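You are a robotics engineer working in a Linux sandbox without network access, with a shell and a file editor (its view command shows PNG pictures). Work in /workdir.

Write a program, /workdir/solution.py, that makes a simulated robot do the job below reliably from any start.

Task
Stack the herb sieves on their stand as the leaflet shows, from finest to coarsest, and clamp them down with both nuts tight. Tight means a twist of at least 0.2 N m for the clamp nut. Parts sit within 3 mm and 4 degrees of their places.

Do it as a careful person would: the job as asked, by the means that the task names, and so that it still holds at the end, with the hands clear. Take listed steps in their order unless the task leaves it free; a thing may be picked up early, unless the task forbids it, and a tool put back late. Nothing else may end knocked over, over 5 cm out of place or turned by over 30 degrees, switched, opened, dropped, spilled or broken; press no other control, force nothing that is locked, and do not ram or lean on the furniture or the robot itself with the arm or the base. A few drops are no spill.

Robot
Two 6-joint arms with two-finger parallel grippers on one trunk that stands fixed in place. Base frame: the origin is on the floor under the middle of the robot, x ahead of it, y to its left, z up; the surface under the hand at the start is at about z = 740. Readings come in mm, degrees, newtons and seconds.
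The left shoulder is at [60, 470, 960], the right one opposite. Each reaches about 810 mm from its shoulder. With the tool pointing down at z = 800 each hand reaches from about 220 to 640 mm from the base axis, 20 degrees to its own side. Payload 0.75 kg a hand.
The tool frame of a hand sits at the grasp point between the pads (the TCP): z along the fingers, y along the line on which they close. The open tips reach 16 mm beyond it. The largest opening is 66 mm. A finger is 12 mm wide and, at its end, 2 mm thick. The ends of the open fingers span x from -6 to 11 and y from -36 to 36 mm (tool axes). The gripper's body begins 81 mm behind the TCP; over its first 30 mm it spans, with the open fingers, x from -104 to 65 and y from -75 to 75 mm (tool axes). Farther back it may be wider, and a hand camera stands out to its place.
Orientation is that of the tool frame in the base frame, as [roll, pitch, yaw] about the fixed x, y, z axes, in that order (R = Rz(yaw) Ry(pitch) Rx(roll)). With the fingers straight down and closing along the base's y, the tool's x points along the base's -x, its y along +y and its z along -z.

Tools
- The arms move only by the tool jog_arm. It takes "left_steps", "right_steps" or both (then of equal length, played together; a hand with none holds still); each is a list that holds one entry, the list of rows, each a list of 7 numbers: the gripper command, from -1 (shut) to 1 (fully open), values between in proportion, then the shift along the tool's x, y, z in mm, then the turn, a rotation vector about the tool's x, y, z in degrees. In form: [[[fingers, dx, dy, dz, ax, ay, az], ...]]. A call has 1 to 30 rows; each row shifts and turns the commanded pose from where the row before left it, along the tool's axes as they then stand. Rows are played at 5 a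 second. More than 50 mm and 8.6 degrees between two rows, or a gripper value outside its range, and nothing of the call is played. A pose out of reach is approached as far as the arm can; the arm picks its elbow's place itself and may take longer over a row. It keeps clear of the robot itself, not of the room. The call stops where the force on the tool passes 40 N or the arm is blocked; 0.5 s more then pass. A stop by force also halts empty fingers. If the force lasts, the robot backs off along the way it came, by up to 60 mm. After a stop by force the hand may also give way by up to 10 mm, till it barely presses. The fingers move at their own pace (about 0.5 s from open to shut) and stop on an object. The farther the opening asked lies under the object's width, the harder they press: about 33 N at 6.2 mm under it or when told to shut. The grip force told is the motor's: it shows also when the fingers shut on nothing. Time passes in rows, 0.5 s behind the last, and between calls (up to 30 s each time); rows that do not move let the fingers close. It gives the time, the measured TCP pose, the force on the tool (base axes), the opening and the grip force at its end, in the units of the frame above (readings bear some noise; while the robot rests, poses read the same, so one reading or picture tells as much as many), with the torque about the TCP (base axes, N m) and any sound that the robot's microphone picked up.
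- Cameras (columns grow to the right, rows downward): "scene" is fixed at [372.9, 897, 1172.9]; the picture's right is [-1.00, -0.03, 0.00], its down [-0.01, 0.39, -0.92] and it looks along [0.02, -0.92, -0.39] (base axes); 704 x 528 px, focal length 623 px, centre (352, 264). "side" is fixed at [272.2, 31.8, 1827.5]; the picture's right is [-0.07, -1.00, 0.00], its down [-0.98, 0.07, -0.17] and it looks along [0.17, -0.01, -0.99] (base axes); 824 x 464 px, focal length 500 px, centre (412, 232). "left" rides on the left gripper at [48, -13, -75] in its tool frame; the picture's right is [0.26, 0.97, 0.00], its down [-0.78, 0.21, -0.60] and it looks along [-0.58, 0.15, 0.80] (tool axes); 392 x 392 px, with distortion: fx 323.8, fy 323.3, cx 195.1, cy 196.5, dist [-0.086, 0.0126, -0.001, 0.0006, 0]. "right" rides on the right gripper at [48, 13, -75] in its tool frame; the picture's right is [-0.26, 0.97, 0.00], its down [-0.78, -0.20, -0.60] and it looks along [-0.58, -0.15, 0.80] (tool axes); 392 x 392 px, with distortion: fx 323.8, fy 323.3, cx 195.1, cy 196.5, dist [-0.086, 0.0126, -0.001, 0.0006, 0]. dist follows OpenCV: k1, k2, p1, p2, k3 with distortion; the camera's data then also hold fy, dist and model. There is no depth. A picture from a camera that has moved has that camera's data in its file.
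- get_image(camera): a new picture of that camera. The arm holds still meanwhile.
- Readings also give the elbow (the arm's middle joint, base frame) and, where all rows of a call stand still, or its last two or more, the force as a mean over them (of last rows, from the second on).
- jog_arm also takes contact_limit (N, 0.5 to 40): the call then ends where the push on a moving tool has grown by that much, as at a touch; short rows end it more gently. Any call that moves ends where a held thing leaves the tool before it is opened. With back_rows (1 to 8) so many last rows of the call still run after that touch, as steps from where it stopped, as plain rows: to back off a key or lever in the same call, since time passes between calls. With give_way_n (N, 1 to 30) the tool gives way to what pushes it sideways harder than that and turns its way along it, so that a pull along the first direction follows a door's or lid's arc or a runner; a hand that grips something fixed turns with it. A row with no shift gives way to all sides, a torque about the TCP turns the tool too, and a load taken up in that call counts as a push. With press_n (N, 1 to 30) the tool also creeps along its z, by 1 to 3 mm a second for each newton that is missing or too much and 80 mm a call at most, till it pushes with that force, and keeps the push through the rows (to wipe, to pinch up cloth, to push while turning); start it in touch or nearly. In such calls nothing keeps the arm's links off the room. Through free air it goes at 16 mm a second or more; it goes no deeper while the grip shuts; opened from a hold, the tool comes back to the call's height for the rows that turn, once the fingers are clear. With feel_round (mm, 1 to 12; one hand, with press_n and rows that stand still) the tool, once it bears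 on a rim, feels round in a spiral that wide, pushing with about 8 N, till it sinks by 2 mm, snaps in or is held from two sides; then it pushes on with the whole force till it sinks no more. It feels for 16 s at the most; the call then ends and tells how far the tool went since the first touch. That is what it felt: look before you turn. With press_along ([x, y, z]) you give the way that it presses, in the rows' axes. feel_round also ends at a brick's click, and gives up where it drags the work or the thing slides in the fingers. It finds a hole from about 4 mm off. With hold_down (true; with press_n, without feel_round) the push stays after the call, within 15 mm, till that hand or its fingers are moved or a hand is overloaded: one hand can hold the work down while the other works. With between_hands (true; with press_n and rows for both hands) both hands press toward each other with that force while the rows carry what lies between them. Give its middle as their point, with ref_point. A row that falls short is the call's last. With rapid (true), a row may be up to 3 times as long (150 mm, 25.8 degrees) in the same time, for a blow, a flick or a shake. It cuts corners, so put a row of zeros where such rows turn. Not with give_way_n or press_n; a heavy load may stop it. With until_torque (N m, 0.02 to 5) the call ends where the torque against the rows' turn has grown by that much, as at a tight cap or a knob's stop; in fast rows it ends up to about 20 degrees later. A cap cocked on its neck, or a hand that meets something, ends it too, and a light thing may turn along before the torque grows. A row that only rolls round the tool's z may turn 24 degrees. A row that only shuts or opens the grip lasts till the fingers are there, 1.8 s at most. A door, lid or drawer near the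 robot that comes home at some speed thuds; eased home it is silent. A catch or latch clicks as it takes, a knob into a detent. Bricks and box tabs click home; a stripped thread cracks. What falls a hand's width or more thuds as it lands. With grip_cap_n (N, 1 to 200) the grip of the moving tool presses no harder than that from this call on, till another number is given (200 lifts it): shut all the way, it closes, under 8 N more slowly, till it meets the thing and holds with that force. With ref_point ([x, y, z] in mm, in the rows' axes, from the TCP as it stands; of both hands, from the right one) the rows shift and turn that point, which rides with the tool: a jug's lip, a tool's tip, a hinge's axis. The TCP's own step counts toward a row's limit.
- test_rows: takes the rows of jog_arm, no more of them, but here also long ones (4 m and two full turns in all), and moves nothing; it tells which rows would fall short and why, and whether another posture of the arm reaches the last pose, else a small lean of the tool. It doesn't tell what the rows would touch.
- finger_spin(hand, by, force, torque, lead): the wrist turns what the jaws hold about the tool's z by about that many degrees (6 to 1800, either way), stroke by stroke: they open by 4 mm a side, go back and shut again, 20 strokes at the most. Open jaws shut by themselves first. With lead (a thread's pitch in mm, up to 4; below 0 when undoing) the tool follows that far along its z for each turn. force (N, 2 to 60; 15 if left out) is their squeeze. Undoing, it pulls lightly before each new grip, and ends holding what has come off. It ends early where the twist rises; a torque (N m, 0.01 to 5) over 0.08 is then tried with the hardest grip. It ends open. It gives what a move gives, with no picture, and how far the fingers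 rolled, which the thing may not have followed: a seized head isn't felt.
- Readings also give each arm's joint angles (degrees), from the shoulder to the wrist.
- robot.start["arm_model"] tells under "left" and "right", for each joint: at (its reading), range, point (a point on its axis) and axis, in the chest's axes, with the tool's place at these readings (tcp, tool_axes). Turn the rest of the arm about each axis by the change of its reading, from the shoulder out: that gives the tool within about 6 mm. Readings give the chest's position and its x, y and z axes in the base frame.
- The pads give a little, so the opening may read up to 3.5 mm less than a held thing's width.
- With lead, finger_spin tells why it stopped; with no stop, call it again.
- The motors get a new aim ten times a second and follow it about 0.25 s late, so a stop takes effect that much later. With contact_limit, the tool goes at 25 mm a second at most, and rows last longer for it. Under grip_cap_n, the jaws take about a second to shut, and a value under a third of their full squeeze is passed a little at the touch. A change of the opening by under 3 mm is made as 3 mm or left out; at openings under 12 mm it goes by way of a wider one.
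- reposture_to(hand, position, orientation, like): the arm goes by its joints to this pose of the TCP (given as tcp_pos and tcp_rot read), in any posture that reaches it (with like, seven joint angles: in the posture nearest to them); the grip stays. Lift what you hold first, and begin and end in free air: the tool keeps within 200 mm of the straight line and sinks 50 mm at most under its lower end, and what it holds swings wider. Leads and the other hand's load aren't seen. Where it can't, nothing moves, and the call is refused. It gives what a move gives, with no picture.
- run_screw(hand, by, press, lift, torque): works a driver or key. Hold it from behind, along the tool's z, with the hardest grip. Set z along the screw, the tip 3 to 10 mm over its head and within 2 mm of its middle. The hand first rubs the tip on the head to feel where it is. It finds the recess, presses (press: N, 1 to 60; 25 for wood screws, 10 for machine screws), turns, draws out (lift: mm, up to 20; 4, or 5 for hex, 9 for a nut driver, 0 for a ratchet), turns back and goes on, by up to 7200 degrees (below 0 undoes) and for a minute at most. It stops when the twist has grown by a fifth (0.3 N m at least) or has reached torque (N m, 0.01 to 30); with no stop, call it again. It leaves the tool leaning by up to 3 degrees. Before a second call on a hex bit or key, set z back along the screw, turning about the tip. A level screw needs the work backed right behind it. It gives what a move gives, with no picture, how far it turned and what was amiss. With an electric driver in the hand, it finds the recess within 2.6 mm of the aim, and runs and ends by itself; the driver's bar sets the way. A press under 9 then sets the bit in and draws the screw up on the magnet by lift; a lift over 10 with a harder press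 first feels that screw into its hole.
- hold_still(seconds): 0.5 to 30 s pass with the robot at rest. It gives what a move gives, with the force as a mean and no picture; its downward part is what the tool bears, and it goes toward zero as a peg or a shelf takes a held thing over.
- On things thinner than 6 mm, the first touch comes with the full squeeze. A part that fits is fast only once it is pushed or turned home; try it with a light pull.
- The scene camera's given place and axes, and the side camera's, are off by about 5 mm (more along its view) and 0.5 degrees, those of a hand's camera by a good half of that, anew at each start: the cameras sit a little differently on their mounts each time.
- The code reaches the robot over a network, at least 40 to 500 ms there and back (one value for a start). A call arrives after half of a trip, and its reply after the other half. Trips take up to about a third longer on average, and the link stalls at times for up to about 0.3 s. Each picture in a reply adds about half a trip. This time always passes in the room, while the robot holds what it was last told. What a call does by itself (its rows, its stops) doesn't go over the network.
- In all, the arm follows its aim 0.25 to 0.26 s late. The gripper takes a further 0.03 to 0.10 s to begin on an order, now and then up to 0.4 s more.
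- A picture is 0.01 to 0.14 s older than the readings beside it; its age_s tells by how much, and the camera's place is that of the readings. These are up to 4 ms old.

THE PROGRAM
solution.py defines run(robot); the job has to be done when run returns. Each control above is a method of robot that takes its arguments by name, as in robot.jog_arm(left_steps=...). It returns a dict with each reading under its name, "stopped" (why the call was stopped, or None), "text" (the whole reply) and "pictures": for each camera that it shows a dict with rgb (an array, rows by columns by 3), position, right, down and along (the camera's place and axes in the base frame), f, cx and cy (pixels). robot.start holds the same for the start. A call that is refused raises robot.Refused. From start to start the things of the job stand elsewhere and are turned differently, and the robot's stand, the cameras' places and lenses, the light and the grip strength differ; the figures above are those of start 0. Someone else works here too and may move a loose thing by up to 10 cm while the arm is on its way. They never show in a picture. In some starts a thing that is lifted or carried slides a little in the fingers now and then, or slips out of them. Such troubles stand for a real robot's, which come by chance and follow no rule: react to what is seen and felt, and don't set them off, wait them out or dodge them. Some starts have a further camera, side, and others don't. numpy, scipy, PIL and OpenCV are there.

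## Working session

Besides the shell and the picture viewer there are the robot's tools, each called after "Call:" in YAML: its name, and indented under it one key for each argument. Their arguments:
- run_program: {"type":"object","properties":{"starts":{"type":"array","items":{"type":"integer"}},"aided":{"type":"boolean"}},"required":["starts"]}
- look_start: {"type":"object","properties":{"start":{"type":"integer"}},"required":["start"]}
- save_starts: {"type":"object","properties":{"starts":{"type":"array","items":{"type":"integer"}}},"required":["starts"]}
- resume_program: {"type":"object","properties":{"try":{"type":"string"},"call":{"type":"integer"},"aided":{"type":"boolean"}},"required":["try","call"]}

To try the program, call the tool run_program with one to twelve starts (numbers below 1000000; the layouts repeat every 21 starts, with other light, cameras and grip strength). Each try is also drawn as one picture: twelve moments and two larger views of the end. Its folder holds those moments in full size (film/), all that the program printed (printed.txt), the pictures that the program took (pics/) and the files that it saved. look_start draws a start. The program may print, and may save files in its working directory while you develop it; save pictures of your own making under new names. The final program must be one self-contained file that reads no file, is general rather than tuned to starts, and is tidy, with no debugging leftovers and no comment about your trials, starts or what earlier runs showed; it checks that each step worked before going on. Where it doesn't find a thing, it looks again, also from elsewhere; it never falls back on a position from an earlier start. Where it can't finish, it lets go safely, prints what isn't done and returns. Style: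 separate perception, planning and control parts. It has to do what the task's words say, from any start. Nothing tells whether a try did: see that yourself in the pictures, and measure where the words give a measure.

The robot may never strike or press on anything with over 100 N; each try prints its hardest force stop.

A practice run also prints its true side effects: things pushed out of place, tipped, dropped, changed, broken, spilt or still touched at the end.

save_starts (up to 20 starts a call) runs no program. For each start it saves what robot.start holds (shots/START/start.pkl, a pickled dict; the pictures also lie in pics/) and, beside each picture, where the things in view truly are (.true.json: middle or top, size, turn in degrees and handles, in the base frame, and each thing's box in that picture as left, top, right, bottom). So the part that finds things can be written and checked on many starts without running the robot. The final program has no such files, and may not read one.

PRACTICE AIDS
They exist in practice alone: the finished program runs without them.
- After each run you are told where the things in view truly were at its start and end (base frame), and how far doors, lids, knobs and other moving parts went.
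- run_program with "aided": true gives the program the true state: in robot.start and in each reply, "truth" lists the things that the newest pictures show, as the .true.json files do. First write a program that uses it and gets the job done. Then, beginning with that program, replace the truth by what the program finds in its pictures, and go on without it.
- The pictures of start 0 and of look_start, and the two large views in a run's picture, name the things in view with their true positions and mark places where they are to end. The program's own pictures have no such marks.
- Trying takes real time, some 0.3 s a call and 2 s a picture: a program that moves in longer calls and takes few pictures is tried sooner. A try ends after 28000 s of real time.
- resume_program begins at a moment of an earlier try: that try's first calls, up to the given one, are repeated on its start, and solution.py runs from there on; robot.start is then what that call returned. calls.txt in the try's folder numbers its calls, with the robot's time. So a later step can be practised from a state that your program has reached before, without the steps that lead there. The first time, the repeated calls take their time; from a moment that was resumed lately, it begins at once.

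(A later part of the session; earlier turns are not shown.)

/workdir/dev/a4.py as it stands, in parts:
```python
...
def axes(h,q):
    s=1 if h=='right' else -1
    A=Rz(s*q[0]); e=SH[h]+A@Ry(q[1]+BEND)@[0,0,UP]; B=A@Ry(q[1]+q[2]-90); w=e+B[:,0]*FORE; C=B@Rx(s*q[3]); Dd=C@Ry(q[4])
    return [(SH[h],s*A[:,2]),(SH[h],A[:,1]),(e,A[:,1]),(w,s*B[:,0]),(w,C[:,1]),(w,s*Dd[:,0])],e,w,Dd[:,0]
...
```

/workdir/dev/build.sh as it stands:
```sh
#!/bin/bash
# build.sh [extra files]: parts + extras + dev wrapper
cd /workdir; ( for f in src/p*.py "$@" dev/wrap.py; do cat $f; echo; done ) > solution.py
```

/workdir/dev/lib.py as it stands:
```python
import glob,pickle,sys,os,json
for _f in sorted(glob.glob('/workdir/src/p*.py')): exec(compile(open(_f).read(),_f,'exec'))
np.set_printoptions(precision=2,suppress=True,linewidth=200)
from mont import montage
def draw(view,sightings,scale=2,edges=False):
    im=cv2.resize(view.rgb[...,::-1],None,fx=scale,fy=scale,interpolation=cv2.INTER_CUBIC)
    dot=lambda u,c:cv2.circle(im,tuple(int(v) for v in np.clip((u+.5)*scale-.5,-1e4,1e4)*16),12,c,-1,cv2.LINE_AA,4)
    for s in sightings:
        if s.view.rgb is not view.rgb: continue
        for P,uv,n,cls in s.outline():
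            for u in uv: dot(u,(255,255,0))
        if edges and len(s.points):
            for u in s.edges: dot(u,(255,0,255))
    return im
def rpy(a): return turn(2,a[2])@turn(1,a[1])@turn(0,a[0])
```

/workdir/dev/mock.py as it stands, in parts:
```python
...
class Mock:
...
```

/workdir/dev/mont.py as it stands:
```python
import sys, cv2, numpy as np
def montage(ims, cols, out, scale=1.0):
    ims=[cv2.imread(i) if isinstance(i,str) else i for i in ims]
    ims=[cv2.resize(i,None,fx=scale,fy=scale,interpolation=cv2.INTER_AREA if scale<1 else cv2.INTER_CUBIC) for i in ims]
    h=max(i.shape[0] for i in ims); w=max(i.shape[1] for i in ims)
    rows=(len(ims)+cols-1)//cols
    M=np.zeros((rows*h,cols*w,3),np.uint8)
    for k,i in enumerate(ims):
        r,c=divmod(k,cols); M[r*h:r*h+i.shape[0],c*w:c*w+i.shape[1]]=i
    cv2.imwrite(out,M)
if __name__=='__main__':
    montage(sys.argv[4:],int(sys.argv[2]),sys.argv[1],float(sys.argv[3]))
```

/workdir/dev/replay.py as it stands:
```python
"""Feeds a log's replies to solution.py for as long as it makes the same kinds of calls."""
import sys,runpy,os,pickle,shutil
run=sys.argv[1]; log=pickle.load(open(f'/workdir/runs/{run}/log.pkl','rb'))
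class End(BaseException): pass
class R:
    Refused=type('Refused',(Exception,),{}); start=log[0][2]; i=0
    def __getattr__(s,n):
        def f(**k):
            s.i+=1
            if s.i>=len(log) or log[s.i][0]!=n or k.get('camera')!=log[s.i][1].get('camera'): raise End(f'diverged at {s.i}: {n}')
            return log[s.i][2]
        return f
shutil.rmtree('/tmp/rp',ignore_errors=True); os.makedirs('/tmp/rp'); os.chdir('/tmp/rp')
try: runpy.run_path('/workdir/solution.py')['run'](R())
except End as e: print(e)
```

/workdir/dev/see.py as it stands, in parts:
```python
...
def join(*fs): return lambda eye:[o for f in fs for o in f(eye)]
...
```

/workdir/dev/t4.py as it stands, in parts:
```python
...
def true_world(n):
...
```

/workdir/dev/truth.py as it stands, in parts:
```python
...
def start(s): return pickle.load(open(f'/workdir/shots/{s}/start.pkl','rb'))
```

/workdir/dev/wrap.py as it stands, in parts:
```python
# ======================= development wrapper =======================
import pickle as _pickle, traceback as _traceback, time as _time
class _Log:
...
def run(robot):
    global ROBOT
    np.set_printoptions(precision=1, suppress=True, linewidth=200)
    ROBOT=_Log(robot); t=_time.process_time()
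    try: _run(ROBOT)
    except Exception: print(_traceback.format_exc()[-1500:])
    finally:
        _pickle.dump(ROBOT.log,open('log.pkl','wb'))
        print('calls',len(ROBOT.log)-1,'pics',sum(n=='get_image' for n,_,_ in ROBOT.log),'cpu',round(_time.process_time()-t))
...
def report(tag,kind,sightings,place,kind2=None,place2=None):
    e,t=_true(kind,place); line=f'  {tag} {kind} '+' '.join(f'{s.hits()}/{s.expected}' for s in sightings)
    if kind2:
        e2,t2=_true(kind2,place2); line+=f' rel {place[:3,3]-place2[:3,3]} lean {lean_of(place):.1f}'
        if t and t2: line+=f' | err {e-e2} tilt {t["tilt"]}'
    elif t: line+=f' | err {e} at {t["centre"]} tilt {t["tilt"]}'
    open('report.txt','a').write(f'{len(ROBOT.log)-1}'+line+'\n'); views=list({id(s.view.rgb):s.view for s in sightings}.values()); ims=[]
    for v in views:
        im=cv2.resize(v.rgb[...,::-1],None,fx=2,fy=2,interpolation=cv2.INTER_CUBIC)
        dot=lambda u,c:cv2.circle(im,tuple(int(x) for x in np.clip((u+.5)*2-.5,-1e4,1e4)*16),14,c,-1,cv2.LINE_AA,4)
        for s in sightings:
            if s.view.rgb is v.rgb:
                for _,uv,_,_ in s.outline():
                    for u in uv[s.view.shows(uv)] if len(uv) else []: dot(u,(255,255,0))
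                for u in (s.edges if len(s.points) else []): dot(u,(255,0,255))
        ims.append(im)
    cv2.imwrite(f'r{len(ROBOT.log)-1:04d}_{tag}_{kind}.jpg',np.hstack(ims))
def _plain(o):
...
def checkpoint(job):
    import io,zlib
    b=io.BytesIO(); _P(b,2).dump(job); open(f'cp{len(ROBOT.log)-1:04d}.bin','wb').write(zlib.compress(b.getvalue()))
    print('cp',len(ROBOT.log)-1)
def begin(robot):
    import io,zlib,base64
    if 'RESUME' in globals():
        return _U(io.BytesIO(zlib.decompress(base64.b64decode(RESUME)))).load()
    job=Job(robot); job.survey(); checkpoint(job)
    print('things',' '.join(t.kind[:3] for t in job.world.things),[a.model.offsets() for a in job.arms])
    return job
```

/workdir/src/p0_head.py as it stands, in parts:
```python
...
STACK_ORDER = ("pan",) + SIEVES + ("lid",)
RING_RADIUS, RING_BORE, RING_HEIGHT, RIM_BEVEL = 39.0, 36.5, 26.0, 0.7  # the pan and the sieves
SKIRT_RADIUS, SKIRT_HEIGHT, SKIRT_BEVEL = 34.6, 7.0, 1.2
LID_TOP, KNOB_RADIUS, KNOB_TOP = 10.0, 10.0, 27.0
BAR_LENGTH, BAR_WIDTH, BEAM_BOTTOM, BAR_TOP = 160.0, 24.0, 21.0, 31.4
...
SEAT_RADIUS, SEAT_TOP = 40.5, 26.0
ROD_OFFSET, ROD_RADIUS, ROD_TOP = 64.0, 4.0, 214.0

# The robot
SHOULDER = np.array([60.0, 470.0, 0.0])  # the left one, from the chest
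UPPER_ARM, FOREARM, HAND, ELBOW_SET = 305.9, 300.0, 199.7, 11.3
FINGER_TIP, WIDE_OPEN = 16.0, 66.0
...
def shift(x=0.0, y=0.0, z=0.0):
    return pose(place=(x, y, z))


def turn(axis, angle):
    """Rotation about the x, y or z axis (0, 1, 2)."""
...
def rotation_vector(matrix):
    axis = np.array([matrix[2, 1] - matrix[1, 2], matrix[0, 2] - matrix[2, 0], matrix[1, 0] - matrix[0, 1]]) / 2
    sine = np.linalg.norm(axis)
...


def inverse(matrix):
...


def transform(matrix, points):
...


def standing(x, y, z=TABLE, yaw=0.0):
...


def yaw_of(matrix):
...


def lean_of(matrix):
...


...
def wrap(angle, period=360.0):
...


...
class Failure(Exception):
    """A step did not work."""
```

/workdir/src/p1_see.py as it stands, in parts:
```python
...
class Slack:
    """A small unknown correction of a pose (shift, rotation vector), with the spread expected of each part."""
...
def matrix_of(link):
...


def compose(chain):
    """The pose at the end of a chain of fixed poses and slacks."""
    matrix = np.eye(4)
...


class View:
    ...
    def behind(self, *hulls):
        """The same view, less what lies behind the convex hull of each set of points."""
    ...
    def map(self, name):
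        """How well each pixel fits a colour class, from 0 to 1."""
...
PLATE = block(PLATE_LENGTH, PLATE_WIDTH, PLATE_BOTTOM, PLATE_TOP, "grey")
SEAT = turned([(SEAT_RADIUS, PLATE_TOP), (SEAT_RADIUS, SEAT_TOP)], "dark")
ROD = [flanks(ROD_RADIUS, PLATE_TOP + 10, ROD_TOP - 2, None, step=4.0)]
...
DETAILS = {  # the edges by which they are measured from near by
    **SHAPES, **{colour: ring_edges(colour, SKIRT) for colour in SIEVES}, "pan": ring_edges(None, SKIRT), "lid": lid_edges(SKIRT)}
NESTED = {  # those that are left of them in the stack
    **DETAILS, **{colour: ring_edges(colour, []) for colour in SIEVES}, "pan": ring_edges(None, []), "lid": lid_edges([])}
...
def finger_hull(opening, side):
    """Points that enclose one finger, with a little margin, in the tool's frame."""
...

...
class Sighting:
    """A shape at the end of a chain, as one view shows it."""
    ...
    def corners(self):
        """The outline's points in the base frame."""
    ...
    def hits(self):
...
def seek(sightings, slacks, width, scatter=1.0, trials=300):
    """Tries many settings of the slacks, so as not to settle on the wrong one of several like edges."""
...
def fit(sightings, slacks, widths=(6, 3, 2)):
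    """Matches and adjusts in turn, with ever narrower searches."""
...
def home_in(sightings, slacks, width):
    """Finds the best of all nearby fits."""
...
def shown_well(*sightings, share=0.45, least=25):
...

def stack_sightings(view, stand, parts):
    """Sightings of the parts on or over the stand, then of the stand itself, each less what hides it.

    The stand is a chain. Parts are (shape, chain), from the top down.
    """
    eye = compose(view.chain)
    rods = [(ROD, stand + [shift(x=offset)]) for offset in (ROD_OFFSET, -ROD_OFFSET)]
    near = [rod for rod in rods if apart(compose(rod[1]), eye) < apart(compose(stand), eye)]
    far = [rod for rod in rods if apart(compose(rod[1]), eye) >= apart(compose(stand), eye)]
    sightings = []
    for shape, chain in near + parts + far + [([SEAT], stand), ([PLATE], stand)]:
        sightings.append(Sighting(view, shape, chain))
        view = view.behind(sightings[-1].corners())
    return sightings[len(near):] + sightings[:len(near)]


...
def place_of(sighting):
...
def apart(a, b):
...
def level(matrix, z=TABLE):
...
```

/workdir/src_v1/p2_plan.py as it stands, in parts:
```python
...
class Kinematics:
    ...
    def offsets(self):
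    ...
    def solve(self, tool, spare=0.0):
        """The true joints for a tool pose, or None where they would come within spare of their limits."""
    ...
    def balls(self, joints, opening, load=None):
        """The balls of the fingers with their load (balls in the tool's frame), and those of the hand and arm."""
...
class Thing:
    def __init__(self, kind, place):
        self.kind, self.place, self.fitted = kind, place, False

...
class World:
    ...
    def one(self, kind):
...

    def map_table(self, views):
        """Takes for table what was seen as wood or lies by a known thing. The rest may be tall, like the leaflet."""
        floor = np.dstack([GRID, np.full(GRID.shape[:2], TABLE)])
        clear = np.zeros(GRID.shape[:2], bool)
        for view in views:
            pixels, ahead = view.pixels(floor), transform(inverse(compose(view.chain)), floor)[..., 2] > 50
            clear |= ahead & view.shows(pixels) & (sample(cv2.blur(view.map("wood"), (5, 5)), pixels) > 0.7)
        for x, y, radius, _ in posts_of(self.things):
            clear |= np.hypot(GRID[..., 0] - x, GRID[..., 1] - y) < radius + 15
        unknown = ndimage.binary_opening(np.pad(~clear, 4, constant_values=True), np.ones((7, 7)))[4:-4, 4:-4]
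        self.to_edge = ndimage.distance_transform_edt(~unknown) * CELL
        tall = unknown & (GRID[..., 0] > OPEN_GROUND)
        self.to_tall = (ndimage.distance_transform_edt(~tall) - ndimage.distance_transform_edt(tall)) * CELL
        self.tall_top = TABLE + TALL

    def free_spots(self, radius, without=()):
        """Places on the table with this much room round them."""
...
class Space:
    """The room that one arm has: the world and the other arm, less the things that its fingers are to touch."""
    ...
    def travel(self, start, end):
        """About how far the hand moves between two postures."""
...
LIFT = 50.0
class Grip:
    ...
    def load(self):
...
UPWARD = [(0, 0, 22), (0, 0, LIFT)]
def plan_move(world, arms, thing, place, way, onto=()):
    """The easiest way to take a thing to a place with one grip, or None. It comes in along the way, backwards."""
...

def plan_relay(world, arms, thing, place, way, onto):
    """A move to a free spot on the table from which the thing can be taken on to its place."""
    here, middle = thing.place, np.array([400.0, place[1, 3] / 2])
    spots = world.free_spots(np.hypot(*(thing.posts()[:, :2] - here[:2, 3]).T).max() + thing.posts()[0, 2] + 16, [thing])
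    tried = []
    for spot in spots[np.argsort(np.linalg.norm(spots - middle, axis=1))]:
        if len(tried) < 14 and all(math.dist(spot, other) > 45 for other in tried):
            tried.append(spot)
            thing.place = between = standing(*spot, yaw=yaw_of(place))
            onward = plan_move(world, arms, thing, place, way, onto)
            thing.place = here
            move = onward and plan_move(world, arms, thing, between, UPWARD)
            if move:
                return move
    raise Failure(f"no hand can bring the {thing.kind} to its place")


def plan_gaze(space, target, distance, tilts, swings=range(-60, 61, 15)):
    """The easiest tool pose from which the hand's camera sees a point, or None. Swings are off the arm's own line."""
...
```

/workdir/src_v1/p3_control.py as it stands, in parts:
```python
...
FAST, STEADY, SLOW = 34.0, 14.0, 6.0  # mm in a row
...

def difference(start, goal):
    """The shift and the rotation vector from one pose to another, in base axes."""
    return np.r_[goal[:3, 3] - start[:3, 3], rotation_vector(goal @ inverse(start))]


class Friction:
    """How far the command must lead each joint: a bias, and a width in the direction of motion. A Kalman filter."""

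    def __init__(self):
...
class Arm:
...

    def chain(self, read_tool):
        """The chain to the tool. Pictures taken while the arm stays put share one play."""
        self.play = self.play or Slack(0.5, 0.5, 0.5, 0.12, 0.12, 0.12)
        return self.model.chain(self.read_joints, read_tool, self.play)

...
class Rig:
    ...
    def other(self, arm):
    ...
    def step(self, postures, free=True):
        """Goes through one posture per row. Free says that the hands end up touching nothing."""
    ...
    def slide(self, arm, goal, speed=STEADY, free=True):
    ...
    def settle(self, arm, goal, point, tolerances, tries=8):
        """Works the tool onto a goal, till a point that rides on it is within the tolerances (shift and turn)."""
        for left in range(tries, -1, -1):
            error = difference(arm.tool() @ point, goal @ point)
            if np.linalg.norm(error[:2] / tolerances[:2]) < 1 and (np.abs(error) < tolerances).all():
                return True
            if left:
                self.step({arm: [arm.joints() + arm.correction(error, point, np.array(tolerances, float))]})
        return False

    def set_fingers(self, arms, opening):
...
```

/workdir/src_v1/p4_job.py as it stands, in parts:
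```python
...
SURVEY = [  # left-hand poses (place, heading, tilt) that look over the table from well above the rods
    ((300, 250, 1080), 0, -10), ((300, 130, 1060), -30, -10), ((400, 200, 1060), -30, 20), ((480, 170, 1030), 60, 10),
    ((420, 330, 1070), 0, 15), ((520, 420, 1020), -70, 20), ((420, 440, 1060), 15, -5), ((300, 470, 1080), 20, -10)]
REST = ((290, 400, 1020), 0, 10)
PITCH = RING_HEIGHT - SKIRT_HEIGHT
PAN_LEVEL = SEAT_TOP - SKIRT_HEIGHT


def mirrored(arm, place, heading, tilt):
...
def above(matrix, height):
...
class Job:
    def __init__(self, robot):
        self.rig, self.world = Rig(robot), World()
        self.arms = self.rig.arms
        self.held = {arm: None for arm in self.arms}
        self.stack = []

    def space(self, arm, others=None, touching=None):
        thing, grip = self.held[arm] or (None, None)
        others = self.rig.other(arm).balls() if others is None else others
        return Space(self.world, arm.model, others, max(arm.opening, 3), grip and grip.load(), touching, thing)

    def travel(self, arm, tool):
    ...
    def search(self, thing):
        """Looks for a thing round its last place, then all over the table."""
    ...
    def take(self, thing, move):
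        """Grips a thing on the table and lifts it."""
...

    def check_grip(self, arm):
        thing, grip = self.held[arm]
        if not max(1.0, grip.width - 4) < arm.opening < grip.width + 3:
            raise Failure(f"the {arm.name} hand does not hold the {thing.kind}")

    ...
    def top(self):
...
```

```bash
cd /workdir && python3 - <<'E'
p='src/p0_head.py'; s=open(p).read()
s=s.replace('''ROD_OFFSET, ROD_RADIUS, ROD_TOP = 64.0, 4.0, 214.0
''','''ROD_OFFSET, ROD_RADIUS, ROD_TOP = 64.0, 4.0, 214.0
LEVELS = {kind: (RING_HEIGHT - SKIRT_HEIGHT) * (count + 1) for count, kind in enumerate(STACK_ORDER)}  # over the table
LEVELS["bar"] = LEVELS["lid"] + LID_TOP
LEVELS["nut"] = LEVELS["bar"] + BAR_TOP
''')
open(p,'w').write(s)

p='src/p1_see.py'; s=open(p).read()
a=s.index('def stack_sightings'); b=s.index('# ----',a)
s=s[:a]+'''class StackFit:
    """The stand and what it bears, fitted to some views at once. Parts are (shape, chain), from the top down."""

    def __init__(self, views, place, fitted):
        self.views, self.stand = views, [place, Slack(3, 3, 0.7, 0.15, 0.15, 1.5)]
        self.parts = [(NESTED[kind], self.stand + [seat, Slack(1.2, 1.2, 0.2, 0.15, 0.15, 0)]) for kind, seat in fitted]
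        self.slacks = [self.stand[1]] + [view.hand[-2] for view in views]
        self.sightings = []

    def layers(self, view):
        """Sightings of the parts and then of the stand, each less what hides it."""
        eye, stand = compose(view.chain), self.stand
        rods = [(ROD, stand + [shift(x=offset)]) for offset in (ROD_OFFSET, -ROD_OFFSET)]
        near = [rod for rod in rods if apart(compose(rod[1]), eye) < apart(compose(stand), eye)]
        far = [rod for rod in rods if apart(compose(rod[1]), eye) >= apart(compose(stand), eye)]
        sightings = []
        for shape, chain in near + self.parts + far + [([SEAT], stand), ([PLATE], stand)]:
            sightings.append(Sighting(view, shape, chain))
            view = view.behind(sightings[-1].corners())
        return sightings[len(near):] + sightings[:len(near)]

    def find(self, loose=None, width=12):
        """Does the fit, with one loose part (shape, chain, slack) on top. Tells whether all of it showed well."""
        count = 1 if loose else 0
        slacks = self.slacks + [chain[-1] for _, chain in self.parts]
        if loose:
            self.parts.insert(0, loose[:2])
        seek([sighting for view in self.views for sighting in self.layers(view)[count:]], self.slacks, width)
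        if loose:
            slacks.append(loose[2])
            home_in([self.layers(view)[0] for view in self.views], [loose[2]], 20)
        layers = [self.layers(view) for view in self.views]
        self.sightings = sum(layers, [])
        fit(self.sightings, slacks, (4, 2, 2))
        self.loose = [own[0] for own in layers][:count * len(layers)]
        return shown_well(*self.sightings, least=80) and (not loose or shown_well(*self.loose))

    def on_stand(self, index):
        """A part's pose in the stand's frame."""
        return inverse(compose(self.stand)) @ compose(self.parts[index][1])


'''+s[b:]
open(p,'w').write(s)

p='src/p2_plan.py'; s=open(p).read()
s=s.replace("self.kind, self.place, self.fitted = kind, place, False","self.kind, self.place = kind, place\n        self.seat, self.lost = None, False  # the seat is its pose on the stand, once it is there")
s=s.replace('''    def map_table(self''','''    def stack(self):
        """The things on the stand, from the top down."""
        return sorted((thing for thing in self.things if thing.seat is not None), key=lambda thing: -thing.seat[2, 3])

    def place_stand(self, place):
        self.one("stand").place = level(place)
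        for thing in self.stack():
            thing.place = level(place) @ thing.seat

    def map_table(self''')
open(p,'w').write(s)

p='src/p3_control.py'; s=open(p).read()
s=s.replace("Slack(0.5, 0.5, 0.5, 0.12, 0.12, 0.12)","Slack(0.7, 0.7, 0.7, 0.16, 0.16, 0.16)")
s=s.replace('''def difference(start, goal):
    """The shift and the rotation vector from one pose to another, in base axes."""
    return np.r_[goal[:3, 3] - start[:3, 3], rotation_vector(goal @ inverse(start))]
''','''def difference(start, goal):
    """The shift and the rotation vector from one pose to another, in base axes."""
    return np.r_[goal[:3, 3] - start[:3, 3], rotation_vector(goal @ inverse(start))]


def within(error, tolerances):
    return np.linalg.norm(error[:2] / tolerances[:2]) < 1 and (np.abs(error) < tolerances).all()
''')
s=s.replace("if np.linalg.norm(error[:2] / tolerances[:2]) < 1 and (np.abs(error) < tolerances).all():","if within(error, tolerances):")
open(p,'w').write(s)

p='src/p4_job.py'; s=open(p).read()
s=s.replace('''PITCH = RING_HEIGHT - SKIRT_HEIGHT
PAN_LEVEL = SEAT_TOP - SKIRT_HEIGHT
''','TRIES = 6\n')
s=s.replace("        self.stack = []\n","")
a=s.index('    def check_grip'); 
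s=s[:a]+'''    def holds(self, arm):
        _, grip = self.held[arm]
        return max(1.0, grip.width - 4) < arm.opening < grip.width + 3

    def check_grip(self, arm):
        if not self.holds(arm):
            raise Failure(f"the {arm.name} hand does not hold the {self.held[arm][0].kind}")

    def in_hand(self, arm, view):
        """Finds how the held part sits in the fingers, where it may have slid or swung, and notes that in the grip."""
        thing, grip = self.held[arm]
        tried = []
        for slid, swung in [(0, 0), (0, 12), (0, -12), (5, 0), (5, 12), (5, -12), (0, 24), (0, -24)]:
            chain = [shift(z=slid) @ turn(1, swung), Slack(2.5, 0.7, 2.5, 2, 5, 2), inverse(grip.tool)]
            tried.append(Sighting(view, DETAILS[thing.kind], view.hand + chain))
            home_in(tried[-1:], chain[1:2], 20)
            if shown_well(tried[0], share=0.7):
                break
        best = max(tried, key=Sighting.hits)
        report("hand", thing.kind, [best], place_of(best))
        if not shown_well(best, share=0.4, least=15):
            raise Failure(f"the {thing.kind} does not show in the {arm.name} hand")
        grip.tool = inverse(compose(best.chain[-3:]))

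    def let_go(self, arm, opening):
        self.rig.set_fingers([arm], opening)
        self.held[arm] = None
        self.rig.slide(arm, above(arm.tool(), 22), SLOW)

    def set_down(self, arm, place):
        """Stands the held thing on the table."""
        thing, grip = self.held[arm]
        cost, tool = grip.best(self.space(arm, touching=[]), place, UPWARD)
        if cost == math.inf:
            raise Failure(f"the {thing.kind} cannot be set down there")
        self.travel(arm, above(tool, LIFT))
        self.check_grip(arm)
        thing.place = level(tool @ inverse(grip.tool))
        self.in_hand(arm, self.rig.view(arm))
        tool = thing.place @ grip.tool
        self.rig.slide(arm, above(tool, 8))
        self.rig.settle(arm, above(tool, 8), inverse(grip.tool), (3, 3, 1.5, 1.5, 1.5, 5), 3)
        self.rig.slide(arm, above(tool, -1), SLOW, free=False)
        self.let_go(arm, grip.opening)
        self.rig.slide(arm, above(tool, LIFT))

    def put_aside(self, arm):
        """Stands the held thing on the nearest free spot."""
        thing, grip = self.held[arm]
        self.set_down(arm, plan_spot(self.space(arm, touching=[]), thing, grip, arm.tool()))

    # -----------------------------------------------------------------------------------------
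    # The job: stacking
    # -----------------------------------------------------------------------------------------

    def post_watcher(self, watcher, move, target):
        """Brings the free hand to where it sees the target from the side, clear of the working arm's way."""
        model = move.arm.model
        way = [model.solve(tool) for tool in [move.drop] + move.waypoints()]
        others = np.vstack([balls for joints in way for balls in model.balls(joints, move.grip.opening, move.grip.load())])
        self.rig.set_fingers([watcher], WIDE_OPEN)
        for distance in (190, 220, 260, 320):
            tool = plan_gaze(self.space(watcher, others), target, distance, (30, 38), range(-40, 41, 10))
            if tool is not None:
                self.travel(watcher, tool)
                return
        raise Failure("there is no place from which to watch the stack")

    def stack_fit(self, arms):
        """A fit, still to be done, of the stack to new views from these hands."""
        views = [self.rig.view(arm) for arm in arms]
        views = [view.behind(*self.rig.other(arm).finger_hulls()) for arm, view in zip(arms, views)]
        return StackFit(views, self.world.one("stand").place, [(thing.kind, thing.seat) for thing in self.world.stack()])

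    def sight_stand(self, arms):
        seen = self.stack_fit(arms)
        good = seen.find()
        report("stand", "stand", seen.sightings, compose(seen.stand))
        if not good:
            self.world.one("stand").lost = True
            raise Failure("the stand is not in its place")
        self.world.place_stand(compose(seen.stand))

    def sight_held(self, arm, shapes):
        """Fits the stack and the part held over it to new views from both hands."""
        thing, grip = self.held[arm]
        self.check_grip(arm)
        seen = self.stack_fit([arm, self.rig.other(arm)])
        if shapes is DETAILS:
            self.in_hand(arm, seen.views[0])
        slack = Slack(1.5, 0.7, 1.5, 1.5, 3, 1.5)
        good = seen.find((shapes[thing.kind], seen.views[0].hand + [slack, inverse(grip.tool)], slack))
        report("held", thing.kind, seen.sightings, compose(seen.parts[0][1]), "stand", compose(seen.stand))
        if not good:
            raise Failure(f"the {thing.kind} does not show over the stand")
        grip.tool = grip.tool @ inverse(matrix_of(slack))
        self.world.place_stand(compose(seen.stand))
        return seen

    def steer(self, arm, seen, goal, tolerances):
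        """Brings the held part from where it was seen to a goal in the stand's frame. Without tolerances, it touches."""
        holding = inverse(arm.tool()) @ compose(seen.parts[0][1])
        tool = compose(seen.stand) @ goal @ inverse(holding)
        if tolerances is None:
            self.rig.slide(arm, tool, SLOW / 2, free=False)
            return
        if np.linalg.norm(difference(arm.tool(), tool)) > 4:
            self.rig.slide(arm, tool, SLOW)
        self.rig.settle(arm, tool, holding, tolerances)

    def nest(self, arm, seat):
        """Lowers the held part, which is just over the stack, into the part below."""
        thing, _ = self.held[arm]
        close = np.array((0.6, 0.6, 1.2, 1.0, 1.0, 6))
        for _ in range(4):
            seen = self.sight_held(arm, DETAILS)
            below = seen.on_stand(1) if self.world.stack() else seat
            goal = standing(*below[:2, 3] * 0.4, seat[2, 3], yaw_of(seen.on_stand(0)))
            self.steer(arm, seen, above(goal, SKIRT_HEIGHT + 9), close * 3)
            for _ in range(3):
                self.steer(arm, seen if _ == 0 and False else self.sight_held(arm, DETAILS), above(goal, SKIRT_HEIGHT + 3), close)
                break
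            seen = self.sight_held(arm, DETAILS)
            if not within(difference(seen.on_stand(0), above(goal, SKIRT_HEIGHT + 3)), close * 2):
                self.steer(arm, seen, above(goal, SKIRT_HEIGHT + 3), close)
                seen = self.sight_held(arm, DETAILS)
            self.steer(arm, seen, above(goal, -0.5), None)
            reached = self.sight_held(arm, NESTED).on_stand(0)
            note("  in", difference(goal, reached))
            if reached[2, 3] + RING_RADIUS * math.sin(math.radians(lean_of(reached))) < seat[2, 3] + SKIRT_HEIGHT - 2:
                return
            self.rig.slide(arm, above(arm.tool(), 16), SLOW)
        raise Failure(f"the {thing.kind} does not go in")

    def check_seated(self, thing, seat, arms):
        """Looks whether a part that was let go sits in its seat, and notes that."""
        seen, slack = self.stack_fit(arms), Slack(2, 2, 2.5, 2.5, 2.5, 0)
        good = seen.find((NESTED[thing.kind], seen.stand + [seat, slack], slack))
        report("seated", thing.kind, seen.sightings, compose(seen.parts[0][1]), "stand", compose(seen.stand))
        thing.lost = not good
        if not good:
            raise Failure(f"the {thing.kind} does not show on the stack")
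        self.world.place_stand(compose(seen.stand))
        thing.place = compose(seen.parts[0][1])
        if not within(difference(seat, seen.on_stand(0)), np.array((2.8, 2.8, 1.8, 2.2, 2.2, 90))):
            raise Failure(f"the {thing.kind} does not sit right")
        thing.seat = seat

    def add(self, kind):
        """Adds one part to the stack."""
        thing, stand, seat = self.world.one(kind), self.world.one("stand"), shift(z=LEVELS[kind])
        front = stand.place[:3, 1] * -np.sign(stand.place[0, 1])
        way = [(0, 0, 22), front * 55 + [0, 0, 25], front * 110 + [0, 0, 30]]
        arguments = (self.world, self.arms, thing, stand.place @ seat, way, self.world.stack() + [stand])
        move = plan_move(*arguments)
        if not move:
            move = plan_relay(*arguments)
            self.take(thing, move)
            self.set_down(move.arm, move.drop @ inverse(move.grip.tool))
            move = plan_move(*arguments)
            if not move:
                raise Failure(f"the {kind} is still out of reach")
        note(kind, move.arm.name, move.grip.tilt, move.grip.side)
        arm, watcher = move.arm, self.rig.other(move.arm)
        self.post_watcher(watcher, move, transform(stand.place @ seat, (0, 0, 12))) if False else None
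        self.take(thing, move)
        self.post_watcher(watcher, move, transform(stand.place @ seat, (0, 0, 12)))
        self.sight_stand([watcher])
        waypoints = move.waypoints()[::-1]
        self.travel(arm, waypoints[0])
        self.check_grip(arm)
        self.rig.move({arm: [arm.model.solve(tool) for tool in waypoints[1:]]}, STEADY)
        self.nest(arm, seat)
        self.let_go(arm, move.grip.opening - 6)
        self.check_seated(thing, seat, [arm, watcher])
        self.rig.move({arm: [arm.model.solve(tool) for tool in waypoints[-2::-1]]}, STEADY)

    # -----------------------------------------------------------------------------------------
    # The job: going on after a mishap
    # -----------------------------------------------------------------------------------------

    def recover(self):
        """Frees both hands and finds again what was lost."""
        for arm in self.arms:
            if self.held[arm] and self.holds(arm):
                self.rig.slide(arm, above(arm.tool(), 16), SLOW)
                self.put_aside(arm)
            elif self.held[arm]:
                thing, grip = self.held[arm]
                thing.place, thing.lost, self.held[arm] = level(arm.tool() @ inverse(grip.tool)), True, None
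        for thing in self.world.things:
            if thing.lost:
                self.search(thing)
                thing.lost = False

    def persist(self, step, *arguments):
        """Does a step, and after a mishap tidies up and tries it again."""
        for left in range(TRIES, 0, -1):
            try:
                self.recover()
                return step(*arguments)
            except Failure as failure:
                note("  !", failure)
                if left == 1:
                    raise


def run(robot):
    job = begin(robot)
    for kind in STACK_ORDER[len(job.world.stack()):]:
        job.persist(job.add, kind)
        checkpoint(job)
'''
s=s.replace('''            for _ in range(3):
                self.steer(arm, seen if _ == 0 and False else self.sight_held(arm, DETAILS), above(goal, SKIRT_HEIGHT + 3), close)
                break
            seen = self.sight_held(arm, DETAILS)
            if not within(difference(seen.on_stand(0), above(goal, SKIRT_HEIGHT + 3)), close * 2):
                self.steer(arm, seen, above(goal, SKIRT_HEIGHT + 3), close)
                seen = self.sight_held(arm, DETAILS)
''','''            seen = self.hover(arm, above(goal, SKIRT_HEIGHT + 3), close)
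''')
s=s.replace('''    def nest(self, arm, seat):''','''    def hover(self, arm, goal, tolerances):
        """Steers the held part till the cameras show it at a goal in the stand's frame."""
        seen = self.sight_held(arm, DETAILS)
        for _ in range(3):
            if within(difference(seen.on_stand(0), goal), tolerances * 1.6):
                break
            self.steer(arm, seen, goal, tolerances)
            seen = self.sight_held(arm, DETAILS)
        return seen

    def nest(self, arm, seat):''')
s=s.replace("        self.post_watcher(watcher, move, transform(stand.place @ seat, (0, 0, 12))) if False else None\n","")
open(p,'w').write(s)

p='src/p3_control.py'; s=open(p).read()
s=s.replace('''    def chain(self, read_tool):''','''    def finger_hulls(self):
        return [transform(self.tool(), finger_hull(self.opening, side)) for side in (1, -1)]

    def chain(self, read_tool):''')
open(p,'w').write(s)

p='src/p2_plan.py'; s=open(p).read()
s=s.replace('''def plan_relay(world, arms, thing, place, way, onto):
    """A move to a free spot on the table from which the thing can be taken on to its place."""
    here, middle = thing.place, np.array([400.0, place[1, 3] / 2])
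    spots = world.free_spots(np.hypot(*(thing.posts()[:, :2] - here[:2, 3]).T).max() + thing.posts()[0, 2] + 16, [thing])
    tried = []
    for spot in spots[np.argsort(np.linalg.norm(spots - middle, axis=1))]:
        if len(tried) < 14 and all(math.dist(spot, other) > 45 for other in tried):
            tried.append(spot)
            thing.place = between = standing(*spot, yaw=yaw_of(place))
            onward = plan_move(world, arms, thing, place, way, onto)
            thing.place = here
            move = onward and plan_move(world, arms, thing, between, UPWARD)
            if move:
                return move
    raise Failure(f"no hand can bring the {thing.kind} to its place")
''','''def spots_for(world, thing, near, count=14):
    """Free spots on the table for a thing, some way apart, the nearest to a point first."""
    posts = thing.posts()
    spots = world.free_spots(np.hypot(*(posts[:, :2] - thing.place[:2, 3]).T).max() + posts[0, 2] + 16, [thing])
    chosen = []
    for spot in spots[np.argsort(np.linalg.norm(spots - near, axis=1))]:
        if len(chosen) < count and all(math.dist(spot, other) > 45 for other in chosen):
            chosen.append(spot)
    return chosen


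def plan_spot(space, thing, grip, tool):
    """The nearest place where a held thing can be stood on the table."""
    for spot in spots_for(space.world, thing, tool[:2, 3] - [100, 0], 30):
        place = standing(*spot, yaw=yaw_of(tool @ inverse(grip.tool)))
        if grip.best(space, place, UPWARD)[0] < 3:
            return place
    raise Failure(f"there is no room to set the {thing.kind} down")


def plan_relay(world, arms, thing, place, way, onto):
    """A move to a free spot on the table from which the thing can be taken on to its place."""
    here = thing.place
    for spot in spots_for(world, thing, [400.0, place[1, 3] / 2]):
        thing.place = between = standing(*spot, yaw=yaw_of(place))
        onward = plan_move(world, arms, thing, place, way, onto)
        thing.place = here
        move = onward and plan_move(world, arms, thing, between, UPWARD)
        if move:
            return move
    raise Failure(f"no hand can bring the {thing.kind} to its place")
''')
open(p,'w').write(s)

p='dev/wrap.py'; s=open(p).read()
s=s.replace("""line=f'  {tag} {kind} '+' '.join(f'{s.hits()}/{s.expected}' for s in sightings)""","""line=f'  {tag} {kind} '+' '.join(f'{s.hits()}/{s.expected}' for s in sightings[:1])+f' all {sum(s.hits() for s in sightings)}/{sum(s.expected for s in sightings)}'""")
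s=s.replace("line+=f' rel {place[:3,3]-place2[:3,3]} lean {lean_of(place):.1f}'","line+=f' rel {place[:3,3]-place2[:3,3]} lean {lean_of(inverse(place2)@place):.1f}'")
s=s.replace("""    print('cp',len(ROBOT.log)-1)
""","""    note('cp')
def note(*a):
    open('report.txt','a').write(f'{len(ROBOT.log)-1} # '+' '.join(map(str,a))+'\\n')
    if a[0].strip()=='!': print(len(ROBOT.log)-1,*a)
""")
s=s.replace("""    print('things',' '.join(t.kind[:3] for t in job.world.things),[a.model.offsets() for a in job.arms])""","""    note('things',len(job.world.things),[a.model.offsets() for a in job.arms])""")
s=s.replace("print(_traceback.format_exc()[-1500:])","print(_traceback.format_exc()[-(200 if isinstance(_sys.exc_info()[1],Failure) else 900):])").replace("import pickle as _pickle,","import sys as _sys, pickle as _pickle,")
s=s.replace("cv2.imwrite(f'r{len(ROBOT.log)-1:04d}_{tag}_{kind}.jpg',np.hstack(ims))","cv2.imwrite(f'r{len(ROBOT.log)-1:04d}_{tag}_{kind}.jpg',np.hstack(ims),[cv2.IMWRITE_JPEG_QUALITY,80])")
open(p,'w').write(s)
E
df -h /workdir | tail -1; du -sh runs; cat dev/t4.py; sed -n 1,20p dev/truth.py
```

```text
/dev/vda        252G  2.5G   79G   3% /
682M	runs
"""Planner check on true layouts."""
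from lib import *
import truth,time
NAME={'pan':'catch pan','lid':'sieve lid','bar':'clamp bar','nut':'clamp nut','stand':'sieve stand',**{c:c+' sieve' for c in SIEVES}}
def true_world(n):
    w=World()
    for t in truth.layout(n):
        for k,v in NAME.items():
            if v==t['name']: w.things.append(Thing(k,standing(*t['centre'][:2],yaw=t['yaw'])))
    sx,sy=w.one('stand').place[:2,3]
    tall=(GRID[...,0]>sx+180)&(abs(GRID[...,1]-sy+150)<200)|(GRID[...,0]>990)
    for x,y,r,_ in posts_of(w.things): tall&=np.hypot(GRID[...,0]-x,GRID[...,1]-y)>r+15
    w.to_edge=ndimage.distance_transform_edt(~(tall|(GRID[...,0]<205)|(abs(GRID[...,1]-sy)>480)))*CELL
    w.to_tall=(ndimage.distance_transform_edt(~tall)-ndimage.distance_transform_edt(tall))*CELL; w.tall_top=TABLE+TALL
    class R: start=truth.start(n)
    return w,Rig(R)
if __name__=='__main__':
  for n in map(int,sys.argv[1:]):
    w,rig=true_world(n); st=w.one('stand'); out=[]; t=time.time()
    for i,k in enumerate(STACK_ORDER):
        th=w.one(k); place=st.place@shift(z=18.2+18*i); onto=[x for x in w.things if x.fitted or x is st]
        way=[(0,0,22),(-55,0,25),(-110,0,30)]
        m=plan_move(w,rig.arms,th,place,way,onto)
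        if not m:
            try: r=plan_relay(w,rig.arms,th,place,way,onto); th.place=level(r.drop@inverse(r.grip.tool)); out.append(f'relay{th.place[:2,3].round()}'); m=plan_move(w,rig.arms,th,place,way,onto)
            except Failure: pass
        out.append(f'{k[:3]}:{m.arm.name[0]}{m.grip.tilt}/{m.cost:.1f}' if m else k+':NONE'); th.place=place; th.fitted=True
    print(n,st.place[:2,3],' '.join(out),round(time.time()-t))
import json,glob,pickle,numpy as np
def layout(s):
    T={}
    for f in glob.glob(f'/workdir/shots/{s}/pics/*.true.json'):
        for t in json.load(open(f))['things']:
            T[(t['name'],tuple(t['centre']))]=t
    return list(T.values())
def start(s): return pickle.load(open(f'/workdir/shots/{s}/start.pkl','rb'))
```

```bash
cd /workdir && cat > dev/dry.py <<'E'
"""Dry run of the job with perception replaced by the truth."""
import sys,os; sys.path.insert(0,'/workdir/dev')
import mock,t4,lib,truth
from lib import *
G=lib.__dict__
def setup(n):
    robot=mock.Mock(n); w,_=t4.true_world(n); job=Job(robot); job.world=w
    for a in job.arms: a.friction.state[:]=[0,.03]; a.wood=np.array([.2,-.4])
    jog=robot.jog_arm; calls=[0,0]
    def j(**k):
        o=jog(**k); calls[0]+=1; calls[1]+=max(len(v[0]) for v in k.values() if isinstance(v,list))
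        for a in job.arms:
            if a.asked_opening>0: o[a.name+'_opening']=a.asked_opening
            else: o[a.name+'_opening']=job.held[a][1].width if job.held[a] else job._w
        return o
    robot.jog_arm=j
    take=job.take
    def take2(thing,move): job._w=move.grip.width; take(thing,move); job._w=8
    job.take=take2; job.confirm=lambda a,t:True; job._w=8
    class V:
        def __init__(s,a): s.hand=[a.tool(),Slack(0,0,0,0,0,0),np.eye(4)]
        def behind(s,*a): return s
    job.rig.view=lambda a,t=None:V(a)
    job.in_hand=lambda a,v:None
    def find(s,loose=None,width=0):
        if loose: s.parts.insert(0,loose[:2])
        return True
    StackFit.find=find
    notes=[]; G['report']=lambda *a:None; G['note']=lambda *a:notes.append(' '.join(map(str,a)))
    for a in job.arms: job.rig.move({a:[a.model.solve(mirrored(a,*SURVEY[-1]))]})
    return job,calls,notes
def go(n):
    job,calls,notes=setup(n)
    try:
        for kind in STACK_ORDER: job.add(kind)
        print(n,'ok',calls)
    except Failure as f:
        import traceback; print(n,'FAIL',kind,f,[x.name for x in traceback.extract_tb(f.__traceback__)][1:])
if __name__=='__main__':
    for n in map(int,sys.argv[1:]): go(n)
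E
cd dev && time (python3 dry.py 0 1 2 & python3 dry.py 5 9 11; wait); cd .. && dev/build.sh && python3 dev/replay.py 014_start5
```

```text
0 ok [139, 995]
1 ok [142, 987]
2 ok [143, 1037]
5 FAIL red the red cannot be set down there ['add', 'set_down']
9 ok [147, 1060]
11 ok [158, 1108]
calls 56 pics 26 cpu 40
diverged at 57: jog_arm
real	0m30.396s
user	0m57.664s
sys	0m0.247s
```

```bash
cd /workdir && python3 - <<'E'
p='src/p4_job.py'; s=open(p).read()
s=s.replace('''    def space(self, arm, others=None, touching=None):
        thing, grip = self.held[arm] or (None, None)
        others = self.rig.other(arm).balls() if others is None else others
        return Space(self.world, arm.model, others, max(arm.opening, 3), grip and grip.load(), touching, thing)
''','''    def space(self, arm, others=None):
        """The room that an arm has to travel in."""
        thing, grip = self.held[arm] or (None, None)
        others = self.rig.other(arm).balls() if others is None else others
        return Space(self.world, arm.model, others, max(arm.opening, 3), grip and grip.load(), None, thing)

    def work_space(self, arm, touching=()):
        """The room that an arm has to put down what it holds. The other arm can get out of the way."""
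        thing, grip = self.held[arm]
        return Space(self.world, arm.model, None, grip.opening, grip.load(), touching, thing)
''')
s=s.replace("self.space(arm, touching=[])","self.work_space(arm)")
open(p,'w').write(s)
E
cd dev && python3 dry.py 5; cd .. && dev/build.sh
```

```text
5 ok [159, 1207]
```

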